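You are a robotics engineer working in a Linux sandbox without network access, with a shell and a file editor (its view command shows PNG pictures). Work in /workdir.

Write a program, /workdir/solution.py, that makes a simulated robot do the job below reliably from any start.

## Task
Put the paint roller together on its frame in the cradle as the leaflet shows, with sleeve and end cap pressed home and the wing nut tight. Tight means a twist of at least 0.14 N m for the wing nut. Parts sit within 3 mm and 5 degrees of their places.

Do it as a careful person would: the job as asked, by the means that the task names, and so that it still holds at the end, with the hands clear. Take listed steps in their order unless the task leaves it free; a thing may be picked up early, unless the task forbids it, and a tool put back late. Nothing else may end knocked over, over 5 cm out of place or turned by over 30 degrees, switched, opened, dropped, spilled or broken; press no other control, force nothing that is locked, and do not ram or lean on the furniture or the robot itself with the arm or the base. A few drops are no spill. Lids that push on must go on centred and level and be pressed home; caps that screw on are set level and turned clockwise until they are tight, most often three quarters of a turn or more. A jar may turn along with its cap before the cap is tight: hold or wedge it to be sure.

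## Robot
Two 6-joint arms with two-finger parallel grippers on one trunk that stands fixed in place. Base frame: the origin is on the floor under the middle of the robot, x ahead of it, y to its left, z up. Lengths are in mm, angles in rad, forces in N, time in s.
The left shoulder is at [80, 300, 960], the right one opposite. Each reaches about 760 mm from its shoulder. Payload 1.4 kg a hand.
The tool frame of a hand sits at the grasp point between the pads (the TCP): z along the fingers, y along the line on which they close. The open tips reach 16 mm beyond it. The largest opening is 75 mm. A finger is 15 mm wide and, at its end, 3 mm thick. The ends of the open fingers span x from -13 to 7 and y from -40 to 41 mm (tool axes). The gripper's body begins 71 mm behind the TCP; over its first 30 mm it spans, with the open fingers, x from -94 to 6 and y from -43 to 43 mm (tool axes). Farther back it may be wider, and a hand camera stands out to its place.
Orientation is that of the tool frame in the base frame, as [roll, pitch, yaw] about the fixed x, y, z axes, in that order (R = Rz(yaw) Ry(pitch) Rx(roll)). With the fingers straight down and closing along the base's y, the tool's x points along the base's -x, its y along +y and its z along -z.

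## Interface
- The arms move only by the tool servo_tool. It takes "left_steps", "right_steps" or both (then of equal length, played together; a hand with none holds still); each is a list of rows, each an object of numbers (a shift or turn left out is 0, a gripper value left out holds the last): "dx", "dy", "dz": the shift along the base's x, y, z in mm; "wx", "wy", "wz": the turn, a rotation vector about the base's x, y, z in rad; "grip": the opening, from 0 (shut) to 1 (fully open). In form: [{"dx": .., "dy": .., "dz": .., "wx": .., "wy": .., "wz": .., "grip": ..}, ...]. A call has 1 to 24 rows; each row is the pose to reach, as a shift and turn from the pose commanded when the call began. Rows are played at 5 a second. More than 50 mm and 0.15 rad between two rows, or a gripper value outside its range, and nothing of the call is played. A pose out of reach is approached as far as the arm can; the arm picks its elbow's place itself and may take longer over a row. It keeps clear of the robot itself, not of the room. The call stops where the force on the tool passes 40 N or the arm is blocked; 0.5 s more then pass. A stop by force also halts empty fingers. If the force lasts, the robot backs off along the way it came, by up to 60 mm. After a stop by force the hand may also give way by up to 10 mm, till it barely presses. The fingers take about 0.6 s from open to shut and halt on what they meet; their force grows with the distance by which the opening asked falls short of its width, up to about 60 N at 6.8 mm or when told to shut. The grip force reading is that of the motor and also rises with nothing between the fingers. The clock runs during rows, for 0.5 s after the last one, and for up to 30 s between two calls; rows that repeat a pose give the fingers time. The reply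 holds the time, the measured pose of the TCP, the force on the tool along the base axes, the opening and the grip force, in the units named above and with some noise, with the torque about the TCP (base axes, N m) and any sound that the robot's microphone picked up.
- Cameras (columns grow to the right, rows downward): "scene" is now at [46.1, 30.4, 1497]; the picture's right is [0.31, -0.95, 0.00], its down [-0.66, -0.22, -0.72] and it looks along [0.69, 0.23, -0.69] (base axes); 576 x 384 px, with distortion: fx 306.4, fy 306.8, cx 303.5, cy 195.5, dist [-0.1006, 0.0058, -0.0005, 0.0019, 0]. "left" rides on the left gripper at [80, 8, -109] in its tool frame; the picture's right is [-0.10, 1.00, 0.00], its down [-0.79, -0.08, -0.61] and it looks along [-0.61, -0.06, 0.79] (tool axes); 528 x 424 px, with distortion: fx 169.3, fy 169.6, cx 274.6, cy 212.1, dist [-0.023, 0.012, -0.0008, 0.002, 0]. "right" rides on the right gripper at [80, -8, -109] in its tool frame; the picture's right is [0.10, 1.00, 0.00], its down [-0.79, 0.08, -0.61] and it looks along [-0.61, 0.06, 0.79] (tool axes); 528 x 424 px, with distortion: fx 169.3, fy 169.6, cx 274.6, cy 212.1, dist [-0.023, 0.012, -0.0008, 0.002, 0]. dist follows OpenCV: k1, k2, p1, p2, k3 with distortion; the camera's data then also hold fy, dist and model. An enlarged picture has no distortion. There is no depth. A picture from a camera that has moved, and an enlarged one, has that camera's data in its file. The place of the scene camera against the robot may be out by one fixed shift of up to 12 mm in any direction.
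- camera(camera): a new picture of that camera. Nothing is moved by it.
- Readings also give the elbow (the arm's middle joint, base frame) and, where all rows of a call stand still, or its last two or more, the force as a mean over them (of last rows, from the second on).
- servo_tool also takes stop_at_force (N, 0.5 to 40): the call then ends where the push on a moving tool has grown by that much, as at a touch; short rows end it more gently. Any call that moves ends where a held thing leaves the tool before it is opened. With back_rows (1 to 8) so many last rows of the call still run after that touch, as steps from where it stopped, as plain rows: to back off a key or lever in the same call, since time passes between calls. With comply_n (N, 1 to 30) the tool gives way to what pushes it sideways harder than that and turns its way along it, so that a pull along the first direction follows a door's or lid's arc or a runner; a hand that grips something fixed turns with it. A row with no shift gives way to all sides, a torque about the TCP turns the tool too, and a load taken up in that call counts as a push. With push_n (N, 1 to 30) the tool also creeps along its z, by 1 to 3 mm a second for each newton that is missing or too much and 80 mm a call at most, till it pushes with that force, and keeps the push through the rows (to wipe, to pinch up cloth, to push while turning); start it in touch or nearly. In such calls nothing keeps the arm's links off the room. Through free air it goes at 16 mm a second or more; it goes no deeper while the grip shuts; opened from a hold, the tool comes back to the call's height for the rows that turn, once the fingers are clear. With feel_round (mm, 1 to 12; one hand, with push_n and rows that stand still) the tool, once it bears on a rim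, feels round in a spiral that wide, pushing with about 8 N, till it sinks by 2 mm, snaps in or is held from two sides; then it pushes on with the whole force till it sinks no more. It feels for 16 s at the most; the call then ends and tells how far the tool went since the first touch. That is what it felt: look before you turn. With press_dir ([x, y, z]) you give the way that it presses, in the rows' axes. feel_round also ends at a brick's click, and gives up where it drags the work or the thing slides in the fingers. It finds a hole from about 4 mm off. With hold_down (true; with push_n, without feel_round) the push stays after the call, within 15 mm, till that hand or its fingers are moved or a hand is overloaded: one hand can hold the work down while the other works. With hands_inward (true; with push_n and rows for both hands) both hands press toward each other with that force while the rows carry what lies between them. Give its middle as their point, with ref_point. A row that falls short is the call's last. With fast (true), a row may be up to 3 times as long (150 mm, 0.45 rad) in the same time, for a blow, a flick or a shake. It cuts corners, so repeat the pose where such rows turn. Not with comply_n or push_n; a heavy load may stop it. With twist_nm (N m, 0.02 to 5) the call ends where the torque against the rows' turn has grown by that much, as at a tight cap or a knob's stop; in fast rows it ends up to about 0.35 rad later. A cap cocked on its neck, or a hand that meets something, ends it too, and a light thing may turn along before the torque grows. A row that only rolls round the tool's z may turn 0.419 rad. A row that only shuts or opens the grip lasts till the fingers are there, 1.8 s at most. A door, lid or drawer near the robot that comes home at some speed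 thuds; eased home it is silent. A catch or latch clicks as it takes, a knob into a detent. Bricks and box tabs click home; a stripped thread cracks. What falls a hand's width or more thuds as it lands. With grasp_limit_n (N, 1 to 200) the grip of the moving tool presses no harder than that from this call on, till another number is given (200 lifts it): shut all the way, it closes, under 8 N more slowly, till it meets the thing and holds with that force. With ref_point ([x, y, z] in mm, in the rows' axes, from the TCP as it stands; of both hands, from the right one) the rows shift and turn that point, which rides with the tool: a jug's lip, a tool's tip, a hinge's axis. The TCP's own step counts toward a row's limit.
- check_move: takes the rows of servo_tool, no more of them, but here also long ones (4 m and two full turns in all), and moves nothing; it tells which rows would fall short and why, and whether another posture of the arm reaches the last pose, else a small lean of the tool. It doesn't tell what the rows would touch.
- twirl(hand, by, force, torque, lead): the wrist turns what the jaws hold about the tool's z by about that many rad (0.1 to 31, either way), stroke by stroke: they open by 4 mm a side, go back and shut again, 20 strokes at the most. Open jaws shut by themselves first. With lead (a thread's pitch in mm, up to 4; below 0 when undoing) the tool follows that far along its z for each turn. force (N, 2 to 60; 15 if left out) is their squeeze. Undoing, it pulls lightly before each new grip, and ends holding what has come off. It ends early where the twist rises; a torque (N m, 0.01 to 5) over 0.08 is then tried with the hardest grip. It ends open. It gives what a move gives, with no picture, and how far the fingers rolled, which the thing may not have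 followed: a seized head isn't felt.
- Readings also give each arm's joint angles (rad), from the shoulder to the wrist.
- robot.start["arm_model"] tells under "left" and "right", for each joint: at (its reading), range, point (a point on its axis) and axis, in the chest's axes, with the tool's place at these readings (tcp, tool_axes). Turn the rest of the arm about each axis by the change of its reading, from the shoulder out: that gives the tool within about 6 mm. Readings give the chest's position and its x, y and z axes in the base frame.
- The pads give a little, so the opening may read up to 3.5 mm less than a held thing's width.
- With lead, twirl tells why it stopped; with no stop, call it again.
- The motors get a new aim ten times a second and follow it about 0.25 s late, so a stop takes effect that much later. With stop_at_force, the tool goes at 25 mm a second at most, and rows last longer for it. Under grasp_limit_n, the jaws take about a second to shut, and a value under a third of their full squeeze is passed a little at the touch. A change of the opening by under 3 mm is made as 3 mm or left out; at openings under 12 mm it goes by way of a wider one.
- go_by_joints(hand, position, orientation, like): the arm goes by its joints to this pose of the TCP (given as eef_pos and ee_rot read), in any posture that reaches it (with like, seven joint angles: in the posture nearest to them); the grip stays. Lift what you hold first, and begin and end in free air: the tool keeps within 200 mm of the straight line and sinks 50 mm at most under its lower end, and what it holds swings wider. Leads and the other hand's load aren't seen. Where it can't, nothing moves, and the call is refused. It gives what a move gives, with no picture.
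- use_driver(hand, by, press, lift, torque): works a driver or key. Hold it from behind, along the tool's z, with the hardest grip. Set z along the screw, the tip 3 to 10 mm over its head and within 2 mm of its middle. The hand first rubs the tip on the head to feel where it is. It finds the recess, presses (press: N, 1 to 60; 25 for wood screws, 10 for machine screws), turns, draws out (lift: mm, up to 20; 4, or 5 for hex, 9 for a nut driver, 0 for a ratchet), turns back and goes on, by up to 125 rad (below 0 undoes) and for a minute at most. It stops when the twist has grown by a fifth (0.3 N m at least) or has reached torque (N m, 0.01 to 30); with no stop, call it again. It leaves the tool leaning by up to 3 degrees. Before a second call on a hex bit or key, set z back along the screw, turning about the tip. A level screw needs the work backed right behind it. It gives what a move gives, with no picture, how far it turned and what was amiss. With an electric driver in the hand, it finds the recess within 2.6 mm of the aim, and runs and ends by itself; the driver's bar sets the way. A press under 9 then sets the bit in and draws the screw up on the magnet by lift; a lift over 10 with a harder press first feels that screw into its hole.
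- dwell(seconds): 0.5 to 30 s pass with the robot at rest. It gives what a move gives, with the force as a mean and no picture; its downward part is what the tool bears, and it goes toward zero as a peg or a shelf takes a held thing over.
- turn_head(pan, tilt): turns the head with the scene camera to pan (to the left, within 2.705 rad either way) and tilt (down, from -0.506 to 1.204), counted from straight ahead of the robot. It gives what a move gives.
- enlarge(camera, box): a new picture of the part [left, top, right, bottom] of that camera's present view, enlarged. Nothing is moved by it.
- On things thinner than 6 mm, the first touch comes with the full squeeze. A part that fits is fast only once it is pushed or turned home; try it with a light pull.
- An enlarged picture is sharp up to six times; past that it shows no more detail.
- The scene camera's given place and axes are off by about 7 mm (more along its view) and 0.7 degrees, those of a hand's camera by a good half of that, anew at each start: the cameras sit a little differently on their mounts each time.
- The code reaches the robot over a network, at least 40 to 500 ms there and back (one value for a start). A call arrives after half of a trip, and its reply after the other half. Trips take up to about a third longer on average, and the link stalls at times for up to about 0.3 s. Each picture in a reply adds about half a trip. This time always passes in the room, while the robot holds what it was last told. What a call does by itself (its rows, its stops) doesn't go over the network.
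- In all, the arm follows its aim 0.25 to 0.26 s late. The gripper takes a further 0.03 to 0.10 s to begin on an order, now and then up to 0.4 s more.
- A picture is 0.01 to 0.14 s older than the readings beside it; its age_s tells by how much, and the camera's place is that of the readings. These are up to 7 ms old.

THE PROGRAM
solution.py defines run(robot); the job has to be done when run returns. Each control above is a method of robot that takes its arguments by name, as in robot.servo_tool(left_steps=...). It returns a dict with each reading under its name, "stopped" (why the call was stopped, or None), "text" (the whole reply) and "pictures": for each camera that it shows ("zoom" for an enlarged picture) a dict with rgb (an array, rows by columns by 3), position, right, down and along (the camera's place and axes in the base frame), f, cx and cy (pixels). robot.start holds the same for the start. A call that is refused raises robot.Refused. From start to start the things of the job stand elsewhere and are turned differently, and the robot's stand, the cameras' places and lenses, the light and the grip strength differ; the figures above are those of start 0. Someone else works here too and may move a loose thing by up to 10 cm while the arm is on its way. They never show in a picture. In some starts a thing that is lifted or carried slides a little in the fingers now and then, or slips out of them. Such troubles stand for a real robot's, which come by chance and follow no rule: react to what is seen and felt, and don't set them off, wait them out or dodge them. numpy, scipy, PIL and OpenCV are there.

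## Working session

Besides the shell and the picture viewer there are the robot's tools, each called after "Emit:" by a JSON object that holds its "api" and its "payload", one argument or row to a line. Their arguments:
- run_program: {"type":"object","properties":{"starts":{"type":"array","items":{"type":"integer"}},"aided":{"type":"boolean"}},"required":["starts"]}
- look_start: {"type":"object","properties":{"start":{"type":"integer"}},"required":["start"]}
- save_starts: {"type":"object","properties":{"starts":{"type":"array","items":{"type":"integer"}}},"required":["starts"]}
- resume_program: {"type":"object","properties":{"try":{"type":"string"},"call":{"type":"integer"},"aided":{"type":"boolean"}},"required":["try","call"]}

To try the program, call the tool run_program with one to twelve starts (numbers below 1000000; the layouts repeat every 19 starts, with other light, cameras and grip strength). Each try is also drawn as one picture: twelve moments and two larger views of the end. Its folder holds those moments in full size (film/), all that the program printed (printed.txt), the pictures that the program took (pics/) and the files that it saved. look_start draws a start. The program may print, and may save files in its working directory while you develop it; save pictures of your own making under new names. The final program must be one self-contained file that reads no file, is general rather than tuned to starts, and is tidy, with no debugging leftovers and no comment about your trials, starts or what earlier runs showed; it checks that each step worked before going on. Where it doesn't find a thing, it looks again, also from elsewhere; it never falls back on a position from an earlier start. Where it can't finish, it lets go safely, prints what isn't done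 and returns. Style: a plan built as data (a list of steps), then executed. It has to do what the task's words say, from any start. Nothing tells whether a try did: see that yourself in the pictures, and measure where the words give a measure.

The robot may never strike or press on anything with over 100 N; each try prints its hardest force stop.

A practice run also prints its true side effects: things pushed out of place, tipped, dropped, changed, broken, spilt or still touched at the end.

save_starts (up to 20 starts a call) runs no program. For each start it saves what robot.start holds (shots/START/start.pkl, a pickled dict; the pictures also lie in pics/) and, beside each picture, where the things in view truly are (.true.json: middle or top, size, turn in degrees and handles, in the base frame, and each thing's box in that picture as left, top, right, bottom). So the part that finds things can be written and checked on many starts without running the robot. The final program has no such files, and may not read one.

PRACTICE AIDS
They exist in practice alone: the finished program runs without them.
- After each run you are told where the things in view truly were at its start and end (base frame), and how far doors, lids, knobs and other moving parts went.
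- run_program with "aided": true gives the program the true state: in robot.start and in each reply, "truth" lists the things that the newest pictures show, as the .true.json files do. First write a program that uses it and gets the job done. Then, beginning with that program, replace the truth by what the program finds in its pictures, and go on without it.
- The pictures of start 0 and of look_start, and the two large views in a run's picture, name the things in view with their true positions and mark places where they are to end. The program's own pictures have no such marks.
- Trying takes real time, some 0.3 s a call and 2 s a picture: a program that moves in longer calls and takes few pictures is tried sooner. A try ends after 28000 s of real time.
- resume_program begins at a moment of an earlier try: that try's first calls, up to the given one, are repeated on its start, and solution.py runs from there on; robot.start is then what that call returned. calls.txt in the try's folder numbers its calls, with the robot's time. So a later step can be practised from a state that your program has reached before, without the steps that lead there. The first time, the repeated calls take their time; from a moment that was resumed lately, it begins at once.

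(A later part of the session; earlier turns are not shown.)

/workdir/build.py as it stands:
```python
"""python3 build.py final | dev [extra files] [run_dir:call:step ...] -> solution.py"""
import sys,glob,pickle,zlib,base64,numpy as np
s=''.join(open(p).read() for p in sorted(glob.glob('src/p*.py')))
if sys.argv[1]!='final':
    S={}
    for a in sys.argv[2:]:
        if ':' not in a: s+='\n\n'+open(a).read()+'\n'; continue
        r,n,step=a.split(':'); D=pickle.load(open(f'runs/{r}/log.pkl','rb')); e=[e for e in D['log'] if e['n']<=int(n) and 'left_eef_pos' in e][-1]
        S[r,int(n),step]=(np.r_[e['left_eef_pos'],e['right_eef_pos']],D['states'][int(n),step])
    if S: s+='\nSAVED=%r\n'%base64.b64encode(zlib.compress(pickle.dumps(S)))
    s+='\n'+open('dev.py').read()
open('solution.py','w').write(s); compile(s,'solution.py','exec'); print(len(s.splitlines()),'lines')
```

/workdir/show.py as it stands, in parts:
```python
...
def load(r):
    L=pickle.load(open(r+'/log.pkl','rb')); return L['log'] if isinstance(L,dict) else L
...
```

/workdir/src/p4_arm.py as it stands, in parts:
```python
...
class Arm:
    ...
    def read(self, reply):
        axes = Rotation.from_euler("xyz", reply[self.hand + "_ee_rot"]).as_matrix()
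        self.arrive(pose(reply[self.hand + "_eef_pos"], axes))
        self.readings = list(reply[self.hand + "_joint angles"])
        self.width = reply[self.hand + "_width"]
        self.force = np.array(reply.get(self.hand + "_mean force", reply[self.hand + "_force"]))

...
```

```bash
cd /workdir; cat src/p7_planning.py; cat dev.py
```

```text
# ------------------------------------------------------------------------------------- planning

HOVER = 60.0                                    # the straight way down to a grasp and up from it
TILTS = np.arange(-150, 151, 5) * DEG           # of the fingers against a part's axis
TIP = np.array([6.3, 0, 16])                    # between the fingertips' corners, lowest when the tool leans
TRUNK = Solid(box((-150, 130), (-380, 380), (0, 900)), spacing=500)


def other(hand):
    return HANDS[1 - HANDS.index(hand)]


def lifted(T, heights):
    """Pose T raised by each of some heights."""
    return np.array([pose(Z * height) @ T for height in heights])


def clearance(world, hand, qs, width=None, ignore=()):
    """For each row of joint readings, how far the arm and what it holds are from everything else.

    The fingertips may come 5 mm nearer to the table.  Its left and far edges count as walls, and
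    its right edge as the start of higher furniture with tall things at the back.
    """
    (front, right), (back, left) = world.table
    *limbs, (fingers, tool) = world.limbs(hand, np.array(qs))
    carried = [(SOLIDS[name], tool @ world.values[name], 12) for name in world.children(hand) if name not in ignore]
    body = [(fingers if width is None else gripper(width), tool, 8), (*limbs[-1], 15), *carried]
    body += [(*limb, 40) for limb in limbs[:-1]]
    clouds = [solid.dots(spacing) @ T[:, :3, :3].transpose(0, 2, 1) + T[:, None, :3, 3] for solid, T, spacing in body]
    points = np.concatenate(clouds, axis=1)
    x, y, z = np.moveaxis(points, -1, 0)
    gaps = np.min([z - TABLE + 5 * (np.arange(z.shape[1]) < clouds[0].shape[1]), left - y, back - x,
                   np.maximum(np.maximum(y - right, front - 30 - x), z - TABLE - 180),
                   np.maximum(y - right, front + 280 - x)], axis=0)
    things = [(SOLIDS[name], world.place(name)) for name in SOLIDS
              if name in world.values and name not in ignore and world.parents[name] != hand]
    things += [] if other(hand) in ignore else world.limbs(other(hand), world.arms[other(hand)].q)
    for solid, T in things + [(TRUNK, np.eye(4))]:
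        corners = apply(T, solid.corners)
        (x0, y0, z0), (x1, y1, z1) = corners.min(0) - 60, corners.max(0) + 60
        near = (x > x0) & (x < x1) & (y > y0) & (y < y1) & (z > z0) & (z < z1)
        gaps[near] = np.minimum(gaps[near], solid.gap(apply(inv(T), points[near])))
    return np.minimum(gaps.min(1), 60)


def route(world, hand, goal, width=None):
    """Joint readings that lead clear of everything to a goal, by way of a point above if need be."""
    arm, rng = world.arms[hand], np.random.default_rng(0)
    width = max(arm.width, width or 0)
    ends = np.array([arm.q, goal])
    slack = clearance(world, hand, ends, round(width, 1)) - 2

    def clear(path):
        path = np.vstack([np.linspace(a, b, 3 + int(3 * n)) for a, b, n in zip(path, path[1:], arm.stride(path))])
        way = np.r_[0, np.cumsum(arm.stride(path))]
        need = np.minimum(np.minimum(slack[0] + 8 * way, slack[1] + 8 * (way[-1] - way)), 25)
        return all((clearance(world, hand, path[i::4], round(width, 1)) >= need[i::4]).all() for i in range(min(4, len(path))))

    if clear(ends):
        return ends[1:]
    vias = ends[0] + rng.uniform(0, 1, (1500, 2, 1)) * (ends[1] - ends[0]) + rng.normal(0, 0.3, (1500, 2, 6))
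    vias[:1000, 1] = vias[:1000, 0]
    vias = vias[arm.leeway(vias).min(1) > 0.05]
    paths = [np.vstack([ends[0], via, ends[1]]) for via in vias]
    paths.sort(key=lambda path: arm.stride(path).sum() + 3 * np.abs(np.diff(path, axis=0)).sum())
    for path in paths[:400]:
        if clearance(world, hand, path[1:3], round(width, 1)).min() > 25 and clear(path):
            return path[1:]
    raise Trouble(f"there is no clear way for the {hand} arm")


@dataclass(frozen=True)
class Grasp:
    """A way to hold a part: the pads' height on its axis, their depth, and the fingers' tilt against it."""

    hand: str
    station: float
    depth: float
    tilt: float

    @property
    def tool(self):
        """The tool's pose in the part's frame."""
        return pose(Z * self.station, lean(0, self.tilt)) @ pose((0.45 * self.depth - 2.85, 0, self.depth - 16))


def opening(name):
    return min(2 * PARTS[name].radius + 22, Arm.OPENING)


def grasps(name):
    return [Grasp(hand, *hold, tilt) for hand in HANDS for hold in PARTS[name].holds for tilt in TILTS]


def alike(name, T):
    """The poses in which a part is the same as at pose T."""
    part = PARTS[name]
    spun = T @ hinge(2, np.arange(0, 360, 180 if part.winged else 10) * DEG)
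    return np.concatenate([spun, spun @ pose(Z * part.height) @ FLIP]) if part.reversible else spun


def reaches(world, name, T):
    """For each grasp that gets at a part resting at pose T: its merit, and the part's pose to take it at."""
    found, places = {}, alike(name, T)
    for hand, arm in world.arms.items():
        options = [grasp for grasp in grasps(name) if grasp.hand == hand]
        tools = places[:, None] @ np.array([grasp.tool for grasp in options])
        low, high = world.joints(hand, tools), world.joints(hand, pose(Z * HOVER) @ tools)
        leeway = np.minimum(arm.leeway(low), arm.leeway(high))
        floor = np.vstack([PALM.corners, gripper(opening(name)).corners + Z * -3])
        leeway[(tools[..., 2, :3] @ floor.T).min(-1) + tools[..., 2, 3] < TABLE + 2] = -1
        i, j = np.nonzero(leeway > 0.04)
        for first in range(0, len(i), 200):
            a, b = i[first:first + 200], j[first:first + 200]
            gaps = clearance(world, hand, low[a, b], opening(name), (name, other(hand)))
            a, b, gaps = a[gaps > 4], b[gaps > 4], gaps[gaps > 4]
            for share in (0.3, 0.65, 1) * (len(a) > 0):
                qs = low[a, b] + share * (high - low)[a, b]
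                gaps = np.minimum(gaps, clearance(world, hand, qs, opening(name), (name, other(hand))))
            merits = np.minimum(leeway[a, b], 0.2) + np.minimum(gaps, 14) / 40 - 0.03 * np.abs(low[a, b, 4:]).sum(1)
            merits -= 0.3 * np.abs(tools[a, b, 2, 1])
            for place, k, merit, gap in zip(places[a], b, merits, gaps):
                if gap > 4 and merit > found.get(options[k], (-np.inf,))[0]:
                    found[options[k]] = merit, place
    return found


def mounting(world, name, grasp, width):
    """How a grasp puts a part on the axle: the merit, the heading, and the lowest height that the hand can go to."""
    part, arm = PARTS[name], world.arms[grasp.hand]
    headings = np.arange(-90, 91, 5) * DEG
    heights = np.r_[part.seat + np.array([0, 3, 7, 12, 18, 26, 36]), AXLE_TOP, AXLE_TOP + 30]
    qs = world.joints(grasp.hand, world.place("axle") @ hinge(2, headings)[:, None] @ lifted(grasp.tool, heights))
    leeway = arm.leeway(qs).min(1)
    merits = np.minimum(leeway, 0.2) - 0.1 * np.abs(qs[:, -1, 4:]).sum(1)
    best = None
    for i in sorted(np.flatnonzero(leeway > 0.05), key=lambda i: -merits[i])[:9:2]:
        gaps = clearance(world, grasp.hand, qs[i], width, (name, *HANDS))
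        free = np.minimum.accumulate(gaps[::-1])[::-1] > 2.5
        if free[:7].any():
            low = heights[np.argmax(free)]
            merit = merits[i] - 0.004 * (low - part.seat)
            best = (merit, headings[i], low) if best is None or merit > best[0] else best
    return best


def poking(world, point, width, ignore):
    """The hand and the tool's pose that set the fingertips' lower corners on a point as steeply as may be."""
    options = list(itertools.product(np.arange(-90, 91, 5) * DEG, np.arange(20, 71, 2.5) * DEG))
    tools = np.array([pose(point, lean(*option)) @ pose(-TIP) for option in options])
    found = []
    for hand, arm in world.arms.items():
        qs = world.joints(hand, tools)
        leeway = np.minimum(arm.leeway(qs), arm.leeway(world.joints(hand, pose(Z * 45) @ tools)))
        costs = np.array(options)[:, 1] + np.abs(qs[:, 4:]).sum(1) - 2 * np.minimum(leeway, 0.2)
        for i in sorted(np.flatnonzero(leeway > 0.06), key=lambda i: costs[i])[:20]:
            if clearance(world, hand, qs[[i]], width, (*ignore, *HANDS))[0] > 4:
                found.append((costs[i], hand, tools[i]))
    if not found:
        raise Trouble("no hand can get at the top of the axle")
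    return min(found, key=lambda option: option[0])[1:]


def free_spots(world, name):
    """A few open places on the table before the cradle."""
    (front, right), (_, left) = world.table
    axle = world.place("axle")[:3, 3]
    spots = box(np.arange(front + 70, axle[0] - 80, 30), np.arange(right + 150, left - 150, 30), [TABLE + 10])
    gaps = np.min([SOLIDS[thing].gap(apply(inv(world.place(thing)), spots))
                   for thing in SOLIDS if thing in world.values and thing != name], axis=0)
    merits, found = np.minimum(gaps, 120) - 0.1 * np.abs(spots[:, 1]) - 0.3 * np.abs(spots[:, 0] - 460), []
    while len(found) < 4 and merits.max() > -100:
        found.append(spots[np.argmax(merits)] - 10 * Z)
        merits[np.linalg.norm(spots - found[-1], axis=1) < 110] = -np.inf
    return found


def choose(world, name):
    """The grasp to take a part with, the part's pose for it, and a pose to set it down at first, if need be."""
    def fitness(grasp):
        way = mounting(world, name, grasp, PARTS[name].width + 14) if 20 * DEG < grasp.tilt < 120 * DEG else None
        return -np.inf if way is None else way[0] - 0.05 * PARTS[name].holds.index((grasp.station, grasp.depth))

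    def best(options):
        return max([(merit + fitness(grasp), grasp) for grasp, (merit, _) in options.items()],
                   key=lambda option: option[0], default=(-np.inf, None))

    fitness = functools.cache(fitness)
    takes = reaches(world, name, world.place(name))
    merit, grasp = best(takes)
    plans = [(merit, grasp, None)]
    for spot in free_spots(world, name):
        for rest, period in PARTS[name].rests()[:2]:
            for yaw in np.arange(0, period, np.pi / 6) if period else [0]:
                if max(plan[0] for plan in plans) > 0.45 or not takes:
                    break
                puts = reaches(world, name, pose(spot, rot(Z * yaw)) @ rest)
                onward = best(puts)[0]
                for grasp in puts.keys() & takes.keys():
                    merit = min(puts[grasp][0], takes[grasp][0]) + 0.15
                    plans.append((min(merit, onward - 0.1) if onward > -np.inf else merit - 1, grasp, puts[grasp][1]))
    merit, grasp, stage = max(plans, key=lambda plan: plan[0])
    if merit == -np.inf:
        raise Trouble(f"no hand can get at the {name}")
    return grasp, takes[grasp][1], stage


def vantages(world, hand, point, across=None, distances=(230, 300, 380)):
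    """Joint readings from which a hand's camera has a free view of a point, best across a direction."""
    arm, eye = world.arms[hand], world.values[hand + " camera"][:3, 3]
    options = list(itertools.product(np.arange(-120, 121, 15) * DEG, np.array([15, 30, 45, 60, 75]) * DEG, distances))
    sights = np.array([lean(heading, np.pi / 2 - dip)[:, 2] for heading, dip, _ in options])
    axes = np.array([lean(heading, 78 * DEG - dip) for heading, dip, _ in options])
    eyes = point - sights * np.array(options)[:, 2:]
    qs = world.joints(hand, np.array([pose(p - R @ eye, R) for p, R in zip(eyes, axes)]))
    merits = -np.array(options)[:, 2] / 600 - 0.1 * np.abs(qs[:, 4:]).sum(1) - 0.3 * np.array(options)[:, 1]
    merits -= 0 if across is None else 1.5 * (sights @ across) ** 2
    order = [i for i in np.argsort(-merits) if arm.leeway(qs[i]) > 0.08]
    screens = [(solid, inv(T)) for solid, T in world.limbs(other(hand), world.arms[other(hand)].q)[:-1]]
    screens += [(SOLIDS[name], inv(world.place(name))) for name in ("cradle", "leaflet") if name in world.values]
    return [qs[i] for i, gap in zip(order, clearance(world, hand, qs[order])) if gap > 45
            and not any(solid.hides(apply(T, eyes[i]), apply(T, [point]), 8 * (solid in LIMBS.values()))[0]
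                        for solid, T in screens)]
import pickle, time, traceback, sys
np.set_printoptions(precision=2, suppress=True, linewidth=170)
NOTES=[]
def note(*a):
    NOTES.append(f'[{len(REC.log)+REC.base} t{REC.clock:.0f}] '+' '.join(f'{x:.2f}' if isinstance(x,float) else str(x) for x in a))
class Recorder:
    def __init__(s, robot): s.r=robot; s.start=robot.start; s.Refused=robot.Refused; s.log=[]; s.tag=''; s.clock=0; s.truth={}; s.base=0; s.states={}
    def __getattr__(s, name):
        f=getattr(s.r,name)
        def call(**k):
            try: r=f(**k)
            except s.Refused as e: note('REFUSED',name,e); raise
            s.clock=r.get('clock',s.clock)
            for t in r.get('truth',[]) or []: s.truth[t['name']]=t
            e=dict(r,name=name,args=k,tag=s.tag,n=len(s.log)+1+s.base,fits=[],pictures=r.get('pictures',{}) if name in('camera','enlarge') else {})
            if name=='servo_tool': e['aim']={h:a.aim for h,a in W.arms.items()}
            s.log.append(e)
            if r.get('stopped'): note('STOP',r['stopped'])
            snd=[l for l in r.get('text','').splitlines() if any(w in l.lower() for w in('sound','click','thud','crack'))]
            if snd: note('SOUND',snd)
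            return r
        return call
def state(w):
    return dict(cov=w.cov.astype(np.float64),values=dict(w.values),parents=dict(w.parents),mounts=w.mounts,table=w.table,extra={k:v for k,v in vars(w).items() if k not in('cov','values','parents','mounts','table','robot','arms','lenses','blocks')},
      arms={h:{k:(v.copy() if hasattr(v,'copy') else v) for k,v in vars(a).items() if k!='robot'} for h,a in w.arms.items()},lenses={c:dict(size=l.size,f=l.f,c=l.c,dist=l.dist) for c,l in w.lenses.items()})
def restore(robot,s):
    w=World.__new__(World); w.robot=robot; w.blocks={n:slice(6*i,6*i+6) for i,n in enumerate(World.NAMES)}; w.arms={}; w.lenses={}
    for k in('cov','values','parents','mounts','table'): setattr(w,k,s[k])
    vars(w).update(s['extra'])
    for h,d in s['arms'].items(): a=w.arms[h]=Arm.__new__(Arm); vars(a).update(d,robot=robot)
    for c,d in s['lenses'].items(): l=w.lenses[c]=Picture.__new__(Picture); vars(l).update(d)
    return w
_init=World.__init__
def _i(s,r):
    global W; W=s; _init(s,r)
World.__init__=_i
_match=World.match
def _m(s,pic,name,g):
    f=_match(s,pic,name,g)
    if f is not None and len(f.outline)>=15 and f.merit>-9:
        gg,ss=f.outline.edges(2); e=[e for e in REC.log if any(p['rgb'] is pic.rgb for p in e['pictures'].values())]
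        if e: e[-1]['fits'].append(dict(name=name,support=f.support,merit=f.merit,px=f.outline.pixels.astype(np.float32),good=(np.abs(gg)<1)&(ss>.4),nudge=f.nudge,T=f.outline.T))
    return f
World.match=_m
_see=World.see
def _s(s,pic,name,*a,**k):
    r=_see(s,pic,name,*a,**k)
    if r is False: note('  unseen',name,pic.camera)
    return r
World.see=_s
def _short(x):
    if isinstance(x,Grasp): return f'{x.hand[0]}/{x.station}/{x.tilt/DEG:.0f}'
    if isinstance(x,(tuple,list)): return '('+','.join(map(_short,x))+')'
    if isinstance(x,np.ndarray): return 'T'+str(x[:3,3].round()) if x.shape==(4,4) else str(x.round(2))
    return f'{x:.2f}' if isinstance(x,float) else str(x)
def _trace(n,keep):
    f=globals()[n]
    @functools.wraps(f)
    def g(w,*a,**k):
        old=REC.tag
        if keep: REC.tag=n+' '+' '.join(x for x in a[:1] if isinstance(x,str)); REC.states[len(REC.log)+REC.base,n]=pickle.dumps((state(w),[(x.hand,x.station,x.depth,x.tilt,'G') if isinstance(x,Grasp) else x for x in a])); note('>',n,_short(a))
        try: r=f(w,*a,**k)
        except Trouble as e:
            if not hasattr(e,'said'): e.said=1; note('TROUBLE',e)
            raise
        finally: REC.tag=old
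        if n=='look_at_work': T=w.between('axle',a[1])[0]; note('   at',T[:3,3],'lean',T[:2,2]/DEG,'w',w.arms[a[0][0]].width if a[0][0] in HANDS else '')
        elif n=='pick': note('   held',offset(inv(a[1].tool),w.values[a[0]])*[1,1,1,57,57,57],'w',w.arms[a[1].hand].width)
        elif r is not None and n!='survey': note('   ',n,'=',_short(r))
        return r
    globals()[n]=g; return f,g
_map=dict([_trace(n,True) for n in 'get_ready calibrate mount survey pick set_down thread leave press seat tighten inspect recover stroke start_nut search'.split() if n in globals()]+[_trace(n,False) for n in 'choose measure look_at_work'.split() if n in globals()])
PLAN=[(_map.get(s[0],s[0]),*s[1:]) for s in PLAN]
_run=run
def run(robot):
    global REC,W
    REC=Recorder(robot); t0=time.time()
    try:
        if 'SAVED' in globals():
            import base64,zlib
            S=pickle.loads(zlib.decompress(base64.b64decode(SAVED))); key=min(S,key=lambda k:norm(S[k][0]-np.r_[robot.start['left_eef_pos'],robot.start['right_eef_pos']]))
            st,args=pickle.loads(S[key][1]); W=restore(REC,st); REC.base=key[1]
            args=[Grasp(*x[:4]) if isinstance(x,tuple) and x[-1:]==('G',) else x for x in args]
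            if 'resumed' in globals(): resumed(W,*args)
            else: execute(W,PLAN[[(s[0].__name__,*s[1:2]) for s in PLAN].index((key[2],*args[:1])):])
        else: _run(REC)
    except Exception: print(''.join(traceback.format_exc().splitlines(True)[-5:])); note(traceback.format_exc())
    finally:
        pickle.dump(dict(start=dict(robot.start),log=REC.log,states=REC.states),open('log.pkl','wb')); open('notes.txt','w').write('\n'.join(NOTES)+'\n')
        print('calls',len(REC.log),'pics',sum(bool(e['pictures']) for e in REC.log),'clock',REC.clock,'real',round(time.time()-t0))
```

```bash
cd /workdir; cat runs/017_start4/notes.txt | cut -c1-200; cat src/p3_vision.py
```

```text
[146 t0] > press (sleeve,42)
[151 t252]   unseen hub right
[151 t252]    at [-0.29 -0.18 72.48] lean [0.58 0.15] w 42.50
[153 t256]   unseen sleeve left
[154 t256]   unseen sleeve right
[154 t256]    at [-0.26 -0.19 72.43] lean [0.58 0.15] w 42.50
[156 t259]   unseen sleeve left
[157 t259]   unseen sleeve right
[157 t259]    at [-0.24 -0.2  72.42] lean [0.57 0.15] w 42.50
[161 t264]     measure = -0.71
[164 t267]   unseen sleeve right
[164 t267]     measure = 1.31
[164 t267] > mount (end cap)
[164 t267] > survey ()
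[167 t278]     choose = (l/22.5/50,T[ 390. -120.  740.],None)
[167 t278] > pick (end cap,l/22.5/50,T[ 390. -120.  740.])
[197 t321]    held [ 1.32  0.07 -0.47  0.02  0.18  0.32] w 44.30
[197 t321] > thread (end cap,l/22.5/50)
[202 t331]   unseen end cap right
[202 t331]    at [ -1.34   1.15 216.27] lean [ 1.29 -0.29] w 44.30
[205 t334]   unseen sleeve right
[205 t334]   unseen end cap right
[205 t334]    at [ -0.36   0.94 201.06] lean [ 0.31 -0.14] w 44.30
[211 t341]   unseen sleeve right
[211 t341]   unseen end cap right
[211 t341]    at [ -0.29  -1.24 199.72] lean [0.38 0.32] w 44.30
[215 t345]   unseen sleeve right
[215 t345]   unseen end cap right
[215 t345]    at [  0.03   0.32 198.61] lean [ 0.37 -0.24] w 44.30
[218 t349]   unseen sleeve right
[218 t349]    at [ -0.39   0.48 181.81] lean [ 2.05 -0.38] w 44.30
[219 t352]     thread = (left,right)
[219 t352] > leave (end cap)
[222 t355]   unseen sleeve right
[223 t355]     measure = -0.04
[223 t355] > press (end cap,24)
[228 t360]   unseen end cap right
[228 t360]    at [  0.2  -0.3 148.8] lean [-0.19  0.  ] w 24.10
[231 t364]   unseen end cap right
[231 t364]    at [  0.24  -0.33 148.83] lean [-0.33  0.02] w 24.10
[234 t367]    at [  0.1   -0.31 148.99] lean [-0.05  0.03] w 24.10
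[238 t372]     measure = 0.50
[241 t375]     measure = 0.49
[241 t375] > mount (bush)
[241 t375] > survey ()
[244 t386]     choose = (l/9/30,T[415. -41. 740.],None)
[244 t386] > pick (bush,l/9/30,T[415. -41. 740.])
[260 t409]    held [-1.18  0.01 -0.   -0.64 -0.3   0.06] w 20.90
[260 t409] > thread (bush,l/9/30)
[265 t419]    at [ -1.37   0.91 222.07] lean [-0.05  0.05] w 20.90
[268 t423]    at [ -1.3    0.91 194.48] lean [ 0.63 -0.17] w 20.90
[271 t425]    at [ -0.03  -0.02 198.26] lean [-0.24  0.35] w 20.90
[274 t429]    at [ -0.36   0.3  182.17] lean [2.01 0.14] w 20.90
[275 t432]     thread = (left,right)
[275 t432] > leave (bush)
[279 t435]     measure = 0.38
[279 t435] > mount (wing nut)
[279 t435] > survey ()
[282 t446]     choose = (r/14.5/90,T[ 461. -136.  749.],None)
[282 t446] > pick (wing nut,r/14.5/90,T[ 461. -136.  749.])
[291 t461]    held [-1.73 -0.3  -0.86 -1.8  -0.89  0.02] w 38.90
[291 t461] > thread (wing nut,r/14.5/90)
[297 t474]    at [ -1.57  -0.16 224.  ] lean [0.61 0.49] w 38.90
[300 t477]    at [ -0.79   1.4  205.  ] lean [ 0.27 -0.17] w 38.90
[311 t491]    at [  0.84  -0.98 199.08] lean [0.72 0.25] w 38.90
[320 t502]    at [  1.32  -0.43 198.29] lean [0.4  0.17] w 38.90
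[324 t506]    at [  0.7    0.94 199.41] lean [0.23 0.09] w 38.90
[327 t509]    at [  0.82   0.84 199.3 ] lean [-0.05  0.2 ] w 38.90
[332 t514]    at [  1.47  -0.45 198.12] lean [0.14 0.31] w 38.90
[336 t518]    at [  0.88   0.85 199.33] lean [ 0.22 -0.15] w 38.90
[340 t525]   unseen end cap right
[341 t525]   unseen bush left
[341 t525]    at [  0.1    0.82 192.99] lean [0.49 0.71] w 38.90
[341 t525]     thread = (right,left)
[341 t525] > leave (wing nut)
[345 t529]     measure = 9.10
[345 t529] TROUBLE the wing nut isn't down on the axle
[345 t529] Traceback (most recent call last):
  File "solution.py", line 1630, in run
    else: execute(W,PLAN[[(s[0].__name__,*s[1:2]) for s in PLAN].index((key[2],*args[:1])):])
          ~~~~~~~^^^^^^^^^^^^^^^^^^^^^^^^^^^^^^^^^^^^^^^^^^^^^^^^^^^^^^^^^^^^^^^^^^^^^^^^^^^^
  File "solution.py", line 1538, in execute
    step(world, *details)
    ~~~~^^^^^^^^^^^^^^^^^
  File "solution.py", line 1607, in g
    try: r=f(w,*a,**k)
           ~^^^^^^^^^^
  File "solution.py", line 1497, in mount
    raise Trouble(f"the {name} isn't down on the axle")
<run_path>.Trouble: the wing nut isn't down on the axle



# --------------------------------------------------------------------------------------- vision

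class Picture:
    """A picture with its lens.  Camera axes: x to the right, y down, z along the view."""

    BLURS = (5, 2.5, 1.2)

    def __init__(self, camera, data):
        self.camera, self.rgb = camera, data["rgb"]
        self.size = np.array(self.rgb.shape[1::-1])
        self.reported = pose(data["position"], rot(rotvec(np.c_[data["right"], data["down"], data["along"]])))
        self.f = np.array([data["f"], data.get("fy", data["f"])])
        self.c = np.array([data["cx"], data["cy"]])
        self.dist = np.array(data.get("dist", np.zeros(5)), float)
        self.smooth = cv2.GaussianBlur(self.rgb.astype(np.float32), (0, 0), 0.8)
        self.faint = 1.5 + 1.5 * np.median(np.linalg.norm(np.diff(self.smooth[::4], axis=1), axis=2))

    def project(self, points):
        depth = np.maximum(points[..., 2], 0.3 * np.linalg.norm(points, axis=-1))
        x, y = points[..., 0] / depth, points[..., 1] / depth
        k1, k2, p1, p2, _ = self.dist
        r2 = np.minimum(x * x + y * y, 4.5)
        gain = 1 + k1 * r2 + k2 * r2 * r2
        u = x * gain + 2 * p1 * x * y + p2 * (r2 + 2 * x * x)
        v = y * gain + 2 * p2 * x * y + p1 * (r2 + 2 * y * y)
        return np.stack([u, v], -1) * self.f + self.c

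    def contains(self, pixels, margin=0):
        return np.all((pixels >= margin) & (pixels <= self.size - 1 - margin), axis=-1)

    def colours(self, pixels):
        pixels = pixels.astype(np.float32)
        return cv2.remap(self.smooth, pixels[..., 0], pixels[..., 1], cv2.INTER_LINEAR,
                         borderMode=cv2.BORDER_REPLICATE)

    def strength(self, contrast):
        """How surely a change of colour per pixel is an edge, from 0 to 1."""
        return contrast ** 2 / (contrast ** 2 + self.faint ** 2)

    def edge_maps(self):
        """For each blur and each of eight directions of the normal, how near an edge each pixel is."""
        down, right = np.gradient(self.smooth, axis=(0, 1))
        maps = {blur: [] for blur in self.BLURS}
        for a in np.arange(8) * np.pi / 8:
            c, s = float(np.cos(a)), float(np.sin(a))
            across, along = [np.linalg.norm(right * u + down * v, axis=2) for u, v in ((c, s), (-s, c))]
            sides = [cv2.warpAffine(across, np.array([[1, 0, k * c], [0, 1, k * s]]), tuple(self.size)) for k in (-1, 1)]
            edges = self.strength(np.maximum(across - 2 * along, 0)) * (across >= np.maximum(*sides))
            clutter = cv2.blur(edges, (41, 41))
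            for blur in self.BLURS:
                near = 2.5 * blur * cv2.GaussianBlur(edges, (0, 0), blur)
                maps[blur].append(np.minimum(near, 1) - 0.6 * np.minimum(2.5 * blur * clutter, 1))
        return {blur: np.array(layers) for blur, layers in maps.items()}


class Outline:
    """The outline that a solid at pose T (camera axes) shows in a picture, past other solids."""

    def __init__(self, picture, solid, T, others, most=250):
        self.picture, self.T = picture, T
        points, along, out = solid.outline(inv(T)[:3, 3])
        pixels = picture.project(apply(T, points))
        keep = np.flatnonzero(picture.contains(pixels, 4) & (apply(T, points)[:, 2] > 20))
        keep = keep[np.unique((pixels[keep] // 3) @ [1, 4096], return_index=True)[1]]
        keep = np.random.default_rng(0).permutation(keep)[:2 * most]
        keep = keep[~solid.hides(inv(T)[:3, 3], points[keep] + 0.1 * out[keep])]
        for other, place, margin in others:
            back = inv(place)
            keep = keep[~other.hides(back[:3, 3], apply(back @ T, points[keep]), margin)]
        keep = keep[:most]
        self.points, self.pixels = points[keep], pixels[keep]
        self.normals = unit(self.flow(along[keep]))[:, ::-1] * [1, -1]
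        self.normals[(self.normals * self.flow(out[keep])).sum(1) < 0] *= -1

    def __len__(self):
        return len(self.points)

    def flow(self, shift):
        """How the pixels move as the points move by a multiple of shift."""
        return (self.picture.project(apply(self.T, self.points + 1e-4 * shift)) - self.pixels) * 1e4

    def flows(self):
        """How the pixels move for each of the six nudges of the solid."""
        return np.stack([self.flow(a) for a in np.eye(3)] + [self.flow(np.cross(a, self.points)) for a in np.eye(3)], 2)

    def profiles(self, steps):
        """The colours across the outline, at these steps along the normals."""
        lines = self.pixels[:, None] + steps[:, None] * self.normals[:, None]
        tangent = (self.normals[:, ::-1] * [1, -1])[:, None]
        return sum(self.picture.colours(lines + k * tangent) for k in (-1.2, 0, 1.2)) / 3

    def edges(self, reach):
        """For each point, the distance to the likeliest edge within reach and that edge's strength."""
        steps = np.arange(-np.ceil(reach) - 2, np.ceil(reach) + 2.1, 0.5)
        colours = self.profiles(steps)
        contrast = np.linalg.norm(colours[:, 2:] - colours[:, :-2], axis=2)
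        a, b, c = contrast[:, :-2], contrast[:, 1:-1], contrast[:, 2:]
        steps = steps[2:-2]
        merit = np.where((b >= a) & (b > c), b / (b + 15), 0) * np.exp(-(steps / reach) ** 2)
        best = (np.arange(len(self)), merit.argmax(1))
        a, b, c = a[best], b[best], c[best]
        fine = np.clip(0.5 * (a - c) / np.minimum(a - 2 * b + c, -1e-6), -0.5, 0.5)
        return steps[best[1]] + 0.5 * fine, self.picture.strength(b) * (merit[best] > 0)

    def search(self, cov, wanted=3):
        """Nudges of this covariance that lay the outline on edges: the best few, each with a score."""
        rng, spread = np.random.default_rng(0), root(cov)
        flows = self.flows() @ spread
        motion = np.einsum("nij,nik->jk", flows, flows) / len(self)
        cells = np.sqrt(np.linalg.det(np.eye(6) + motion / self.picture.BLURS[0] ** 2))
        draws = 1.2 * rng.standard_normal((int(np.clip(150 * cells, 600, 30000)), 6))
        layer = np.round(np.arctan2(self.normals[:, 1], self.normals[:, 0]) / (np.pi / 8)).astype(int) % 8
        for blur in self.picture.BLURS + self.picture.BLURS[-1:]:
            pixels = (draws @ flows.reshape(-1, 6).T).reshape(len(draws), -1, 2) + self.pixels
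            u, v = np.clip(pixels + 0.5, 0, self.picture.size - 1).astype(int).T
            scores = self.picture.edge_maps[blur][layer[:, None], v, u].mean(0) - 0.004 * (draws ** 2).sum(1)
            order = np.argsort(-scores)[:min(300, len(draws) // 15)]
            best, scores = draws[order], scores[order]
            jitter = root(np.linalg.inv(np.eye(6) + motion / (0.5 * blur) ** 2))
            draws = np.vstack([best, np.repeat(best, 14, 0) + rng.standard_normal((14 * len(best), 6)) @ jitter.T])
        found = []
        while len(best) and len(found) < wanted:
            found.append((scores[0], spread @ best[0]))
            apart = np.einsum("ij,jk,ik->i", best - best[0], motion, best - best[0]) > 3 ** 2
            best, scores = best[apart], scores[apart]
        return found


class Fit:
    """A solid's pose refined on a picture's edges, from a first nudge off the expected pose T.

    Its support is the share of the outline that lies on edges.  What the picture tells about a
    nudge of the outline is the matrix `information` with the vector `pull`.
    """

    def __init__(self, picture, solid, T, cov, others, first):
        self.nudge, self.support, self.merit = first, 0.0, -np.inf
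        for reach in (5, 4, 3, 2.5, 2, 2):
            self.outline = outline = Outline(picture, solid, T @ nudge(self.nudge), others)
            if len(outline) < 15:
                return
            middle = outline.points.mean(0)
            blur = np.hypot(0.3, 0.06 * picture.f[0] / norm(apply(outline.T, middle)))
            gaps, strength = outline.edges(reach)
            weights = strength / (1 + (gaps / (blur * reach / 1.5)) ** 2) ** 2 / blur ** 2 * min(1, 50 / len(outline))
            # Two more unknowns take up errors of the solid's size and of where an edge seems to lie.
            size = (outline.flow(outline.points - middle) * outline.normals).sum(1)
            J = np.c_[np.einsum("ni,nij->nj", outline.normals, outline.flows()), 0.002 * size, np.full(len(gaps), 0.3)]
            H, g = J.T @ (J * weights[:, None]) + np.diag([0] * 6 + [1, 1]), J.T @ (weights * gaps)
            share = H[:6, 6:] @ np.linalg.inv(H[6:, 6:])
            self.information = H[:6, :6] - share @ H[6:, :6]
            self.pull = g[:6] - share @ g[6:]
            self.nudge = cov @ np.linalg.solve(np.eye(6) + self.information @ cov, self.pull + self.information @ self.nudge)
        self.support = float(np.mean(strength * np.exp(-(gaps / (3 * blur)) ** 2)))
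        self.surprise = self.nudge @ np.linalg.solve(cov + 1e-10 * np.eye(6), self.nudge)
        self.merit = self.support - 0.004 * self.surprise

    def colour(self):
        """The colour just inside the outline: yellow, or else dark or light against what is round it."""
        inside, outside = np.median(self.outline.profiles(np.array([-3.0, 6.0])), axis=0)
        if inside[0] > 1.8 * inside[2]:
            return "yellow"
        return "dark" if inside.sum() < 0.7 * outside.sum() else "light"
```

View /workdir/runs/017_start4/film.png

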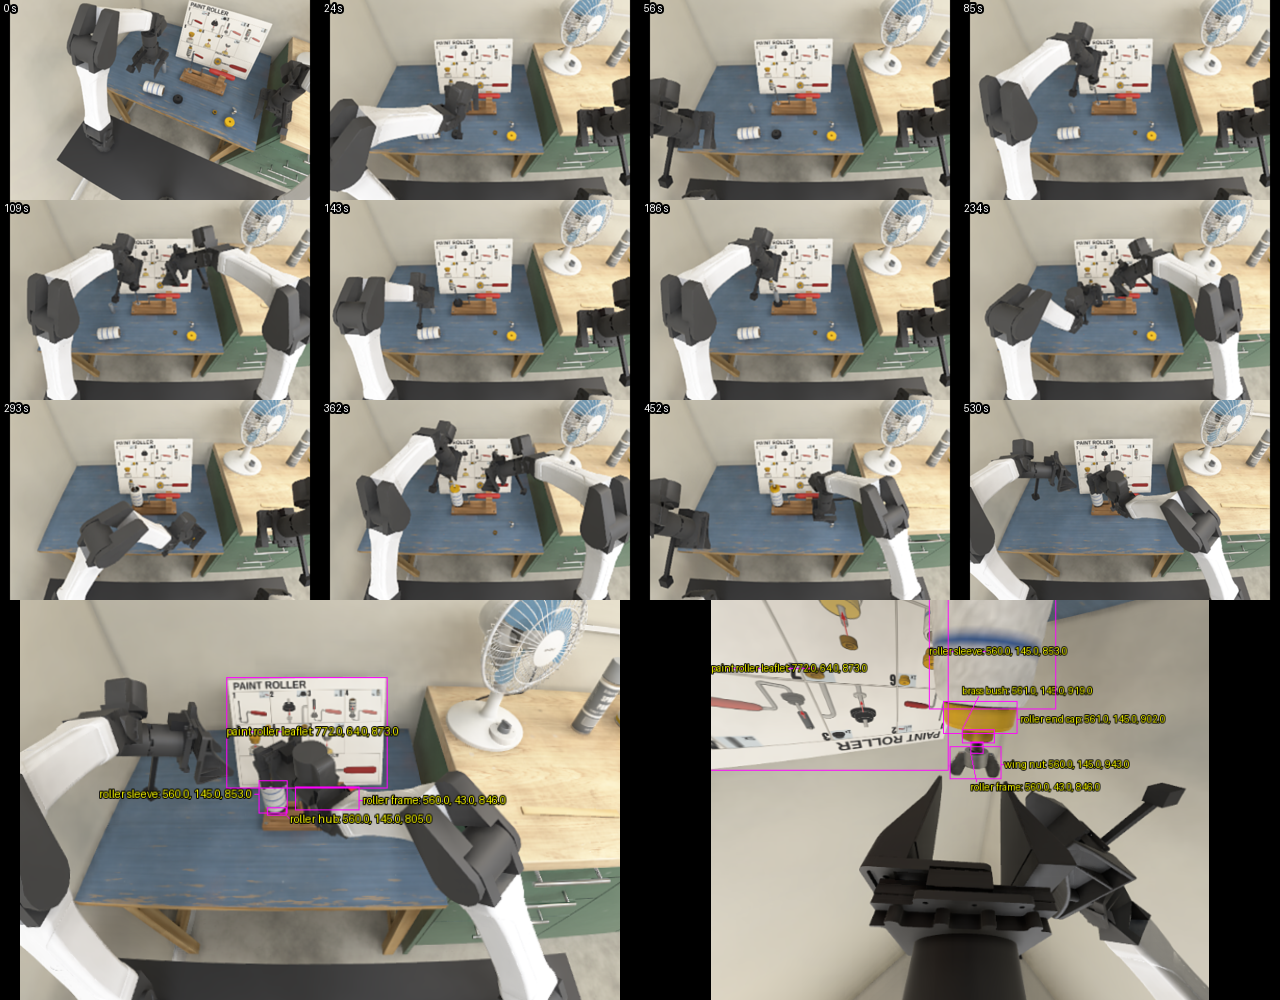

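Emit:
{"api": "resume_program", "payload": {
  "try": "016_start8",
  "call": 207
}}

```text
start 8: the program ran to its end; ended at 579 s after 258 calls; force stops 0; side effects: none; picture: runs/018_start8/film.png
truly, at the start (base frame, mm): roller hub middle [463.0, -86.0, 752.0], turned -180.0 degrees; spacer tube middle [491.0, 81.0, 776.0], turned 86.0 degrees; brass bush middle [384.0, -93.0, 744.0], turned -90.0 degrees; roller sleeve middle [534.0, 196.0, 768.0], turned 146.0 degrees; roller end cap middle [586.0, 91.0, 753.0], turned 119.0 degrees; wing nut middle [393.0, -30.0, 749.0], turned -129.0 degrees; roller frame middle [560.0, -107.0, 846.0], turned -90.0 degrees; desk fan speed dial middle [687.0, -592.0, 957.0], turned to 0.0 degrees (shut 0.0, open 120.0)
truly, at the end (base frame, mm): roller hub middle [560.0, -4.0, 805.0], turned 179.0 degrees; spacer tube middle [560.0, -5.0, 853.0], turned 83.0 degrees; brass bush middle [560.0, -5.0, 919.0], turned -89.0 degrees; roller sleeve middle [560.0, -4.0, 853.0], turned 150.0 degrees; roller end cap middle [560.0, -5.0, 902.0], turned 127.0 degrees; wing nut middle [560.0, -5.0, 943.0], turned 120.0 degrees; roller frame middle [560.0, -107.0, 846.0], turned -90.0 degrees; paint roller leaflet middle [768.0, 36.0, 873.0], turned -80.0 degrees
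truly, parts that move: desk fan speed dial turns from 0 (shut) to 120 (open) degrees: 0 at the start, 0 to 0 on the way, 0 at the end
    try: r=f(w,*a,**k)
           ~^^^^^^^^^^
  File "solution.py", line 1497, in mount
    raise Trouble(f"the {name} isn't down on the axle")
<run_path>.Trouble: the wing nut isn't down on the axle

calls 258 pics 102 clock 578.1 real 371
```

```bash
cd /workdir
grep -v unseen runs/018_start8/notes.txt | cut -c1-160 | head -70; python3 show.py 'runs/017_start4' '336-345' v/m1.png 3 0.9; python3 - <<'E'
import sys; sys.argv=['x']
exec(open('build.py').read().split("if sys.argv[1]")[0]); exec(s)
import pickle
D=pickle.load(open('runs/017_start4/log.pkl','rb'))
st,args=pickle.loads(D['states'][341,'leave'])
for h,a in st['arms'].items(): print(h,a['q'].round(2),a['low'].round(2),a['high'].round(2),a['lengths'].round(),a['tail'].round(),a['base'].round())
E
```

```text
[207 t0] > press (sleeve,42)
[213 t289]    at [-0.4  -0.15 73.09] lean [-0.43  0.04] w 40.80
[216 t292]    at [-0.41 -0.15 73.08] lean [-0.43  0.04] w 40.80
[226 t302]    at [-0.41 -0.14 73.08] lean [-0.43  0.04] w 40.80
[232 t308]    at [-0.41 -0.14 73.07] lean [-0.43  0.03] w 40.80
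[235 t310]    at [-0.41 -0.14 73.07] lean [-0.43  0.03] w 40.80
[239 t314]     measure = -0.16
[242 t316]     measure = 0.04
[242 t316] > mount (end cap)
[242 t316] > survey ()
[245 t326]     choose = (l/22.5/50,T[593.  91. 740.],None)
[245 t326] > pick (end cap,l/22.5/50,T[593.  91. 740.])
[260 t345]    held [ 0.6  -0.05  0.27 -0.11 -0.03  0.14] w 44.80
[260 t345] > thread (end cap,l/22.5/50)
[265 t352]    at [ -3.47   0.92 223.28] lean [ 0.86 -0.1 ] w 44.80
[268 t355]    at [ -0.45   0.58 206.81] lean [-0.06 -0.07] w 44.80
[274 t360]    at [  0.18  -0.97 197.88] lean [ 0.53 -0.14] w 44.80
[280 t366]    at [  0.17  -1.11 197.83] lean [ 0.41 -0.33] w 44.80
[284 t368]    at [  0.07  -0.55 197.49] lean [ 0.58 -0.24] w 44.80
[287 t372]    at [ -0.39  -0.09 181.59] lean [ 2.11 -0.99] w 44.80
[288 t374]     thread = (left,right)
[288 t374] > leave (end cap)
[292 t377]     measure = 0.51
[292 t377] > press (end cap,24)
[298 t389]    at [ -0.31  -0.24 149.  ] lean [0.07 0.33] w 24.30
[301 t392]    at [ -0.32  -0.25 149.01] lean [0.07 0.38] w 24.30
[308 t398]    at [ -0.32  -0.22 148.95] lean [0.11 0.35] w 24.30
[312 t401]    at [ -0.32  -0.22 148.93] lean [0.11 0.34] w 24.30
[316 t405]     measure = 0.06
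[319 t408]     measure = 0.34
[319 t408] > mount (bush)
[319 t408] > survey ()
[322 t417]     choose = (r/9/40,T[390. -94. 740.],None)
[322 t417] > pick (bush,r/9/40,T[390. -94. 740.])
[338 t437]    held [-1.25 -0.07  0.47 -0.39  0.3  -0.08] w 20.80
[338 t437] > thread (bush,r/9/40)
[343 t445]    at [ -3.26   3.38 223.4 ] lean [ 0.17 -0.2 ] w 20.80
[346 t448]    at [ -1.2   -1.06 193.57] lean [1.11 0.29] w 20.80
[358 t461]    at [  1.25  -0.9  198.89] lean [-0.05 -0.08] w 20.80
[363 t465]    at [  0.71  -0.41 198.7 ] lean [ 0.25 -0.16] w 20.80
[369 t470]    at [  0.96   0.21 197.35] lean [ 0.01 -0.06] w 20.80
[373 t473]    at [  0.7    0.34 197.16] lean [-0.09 -0.08] w 20.80
[379 t479]    at [  1.2    0.25 197.28] lean [-0.24 -0.06] w 20.80
[382 t480]    at [  0.71   0.05 196.92] lean [-0.14 -0.04] w 20.80
[385 t484]    at [  0.02  -0.43 181.98] lean [1.16 0.62] w 20.80
[386 t486]     thread = (right,left)
[386 t486] > leave (bush)
[390 t489]     measure = 0.38
[390 t489] > mount (wing nut)
[390 t489] > survey ()
[393 t498]     choose = (r/14.5/90,T[407. -37. 749.],None)
[393 t498] > pick (wing nut,r/14.5/90,T[407. -37. 749.])
[407 t517]    held [-0.9   0.11  0.49 -0.31 -0.46  1.15] w 38.60
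[407 t517] > thread (wing nut,r/14.5/90)
[413 t530]    at [ -3.9    0.04 220.7 ] lean [0.64 0.84] w 38.60
[416 t532]    at [ -0.55  -0.6  199.82] lean [0.67 0.01] w 38.60
[423 t539]    at [  1.32  -0.96 198.29] lean [0.59 0.24] w 38.60
[427 t542]    at [  0.5    0.76 199.  ] lean [0.49 0.07] w 38.60
[437 t552]    at [  0.9   -0.04 199.86] lean [-0.04 -0.11] w 38.60
[443 t558]    at [ -0.01   1.35 199.52] lean [ 0.05 -0.12] w 38.60
[447 t561]    at [  1.75  -0.45 199.06] lean [0.3  0.09] w 38.60
[451 t564]    at [  1.05  -0.41 198.84] lean [0.09 0.22] w 38.60
[461 t575]    at [  0.6    0.29 192.2 ] lean [-0.11  0.24] w 38.60
[461 t575]     thread = (right,left)
[461 t575] > leave (wing nut)
[465 t578]     measure = 9.07
[465 t578] TROUBLE the wing nut isn't down on the axle
[465 t578] Traceback (most recent call last):
  File "solution.py", line 1630, in run
    else: execute(W,PLAN[[(s[0].__name__,*s[1:2]) for s in PLAN].index((key[2],*args[:1])):])
left [0.1  0.3  1.38 0.8  0.98 0.82] [-3.02 -1.54  0.2  -1.3  -1.54 -2.06] [2.58 2.06 2.81 1.78 1.54 2.06] [ 20. 264. 252.  74.] [ 44.   0. 166.] [ 60. 300. 960.]
right [ 0.74  0.84  1.32 -0.57  0.04  0.01] [-2.58 -1.54  0.2  -1.3  -1.54 -2.06] [3.02 2.06 2.81 1.78 1.54 2.06] [ 20. 264. 252.  74.] [ 44.  -0. 166.] [  60. -300.  960.]
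```

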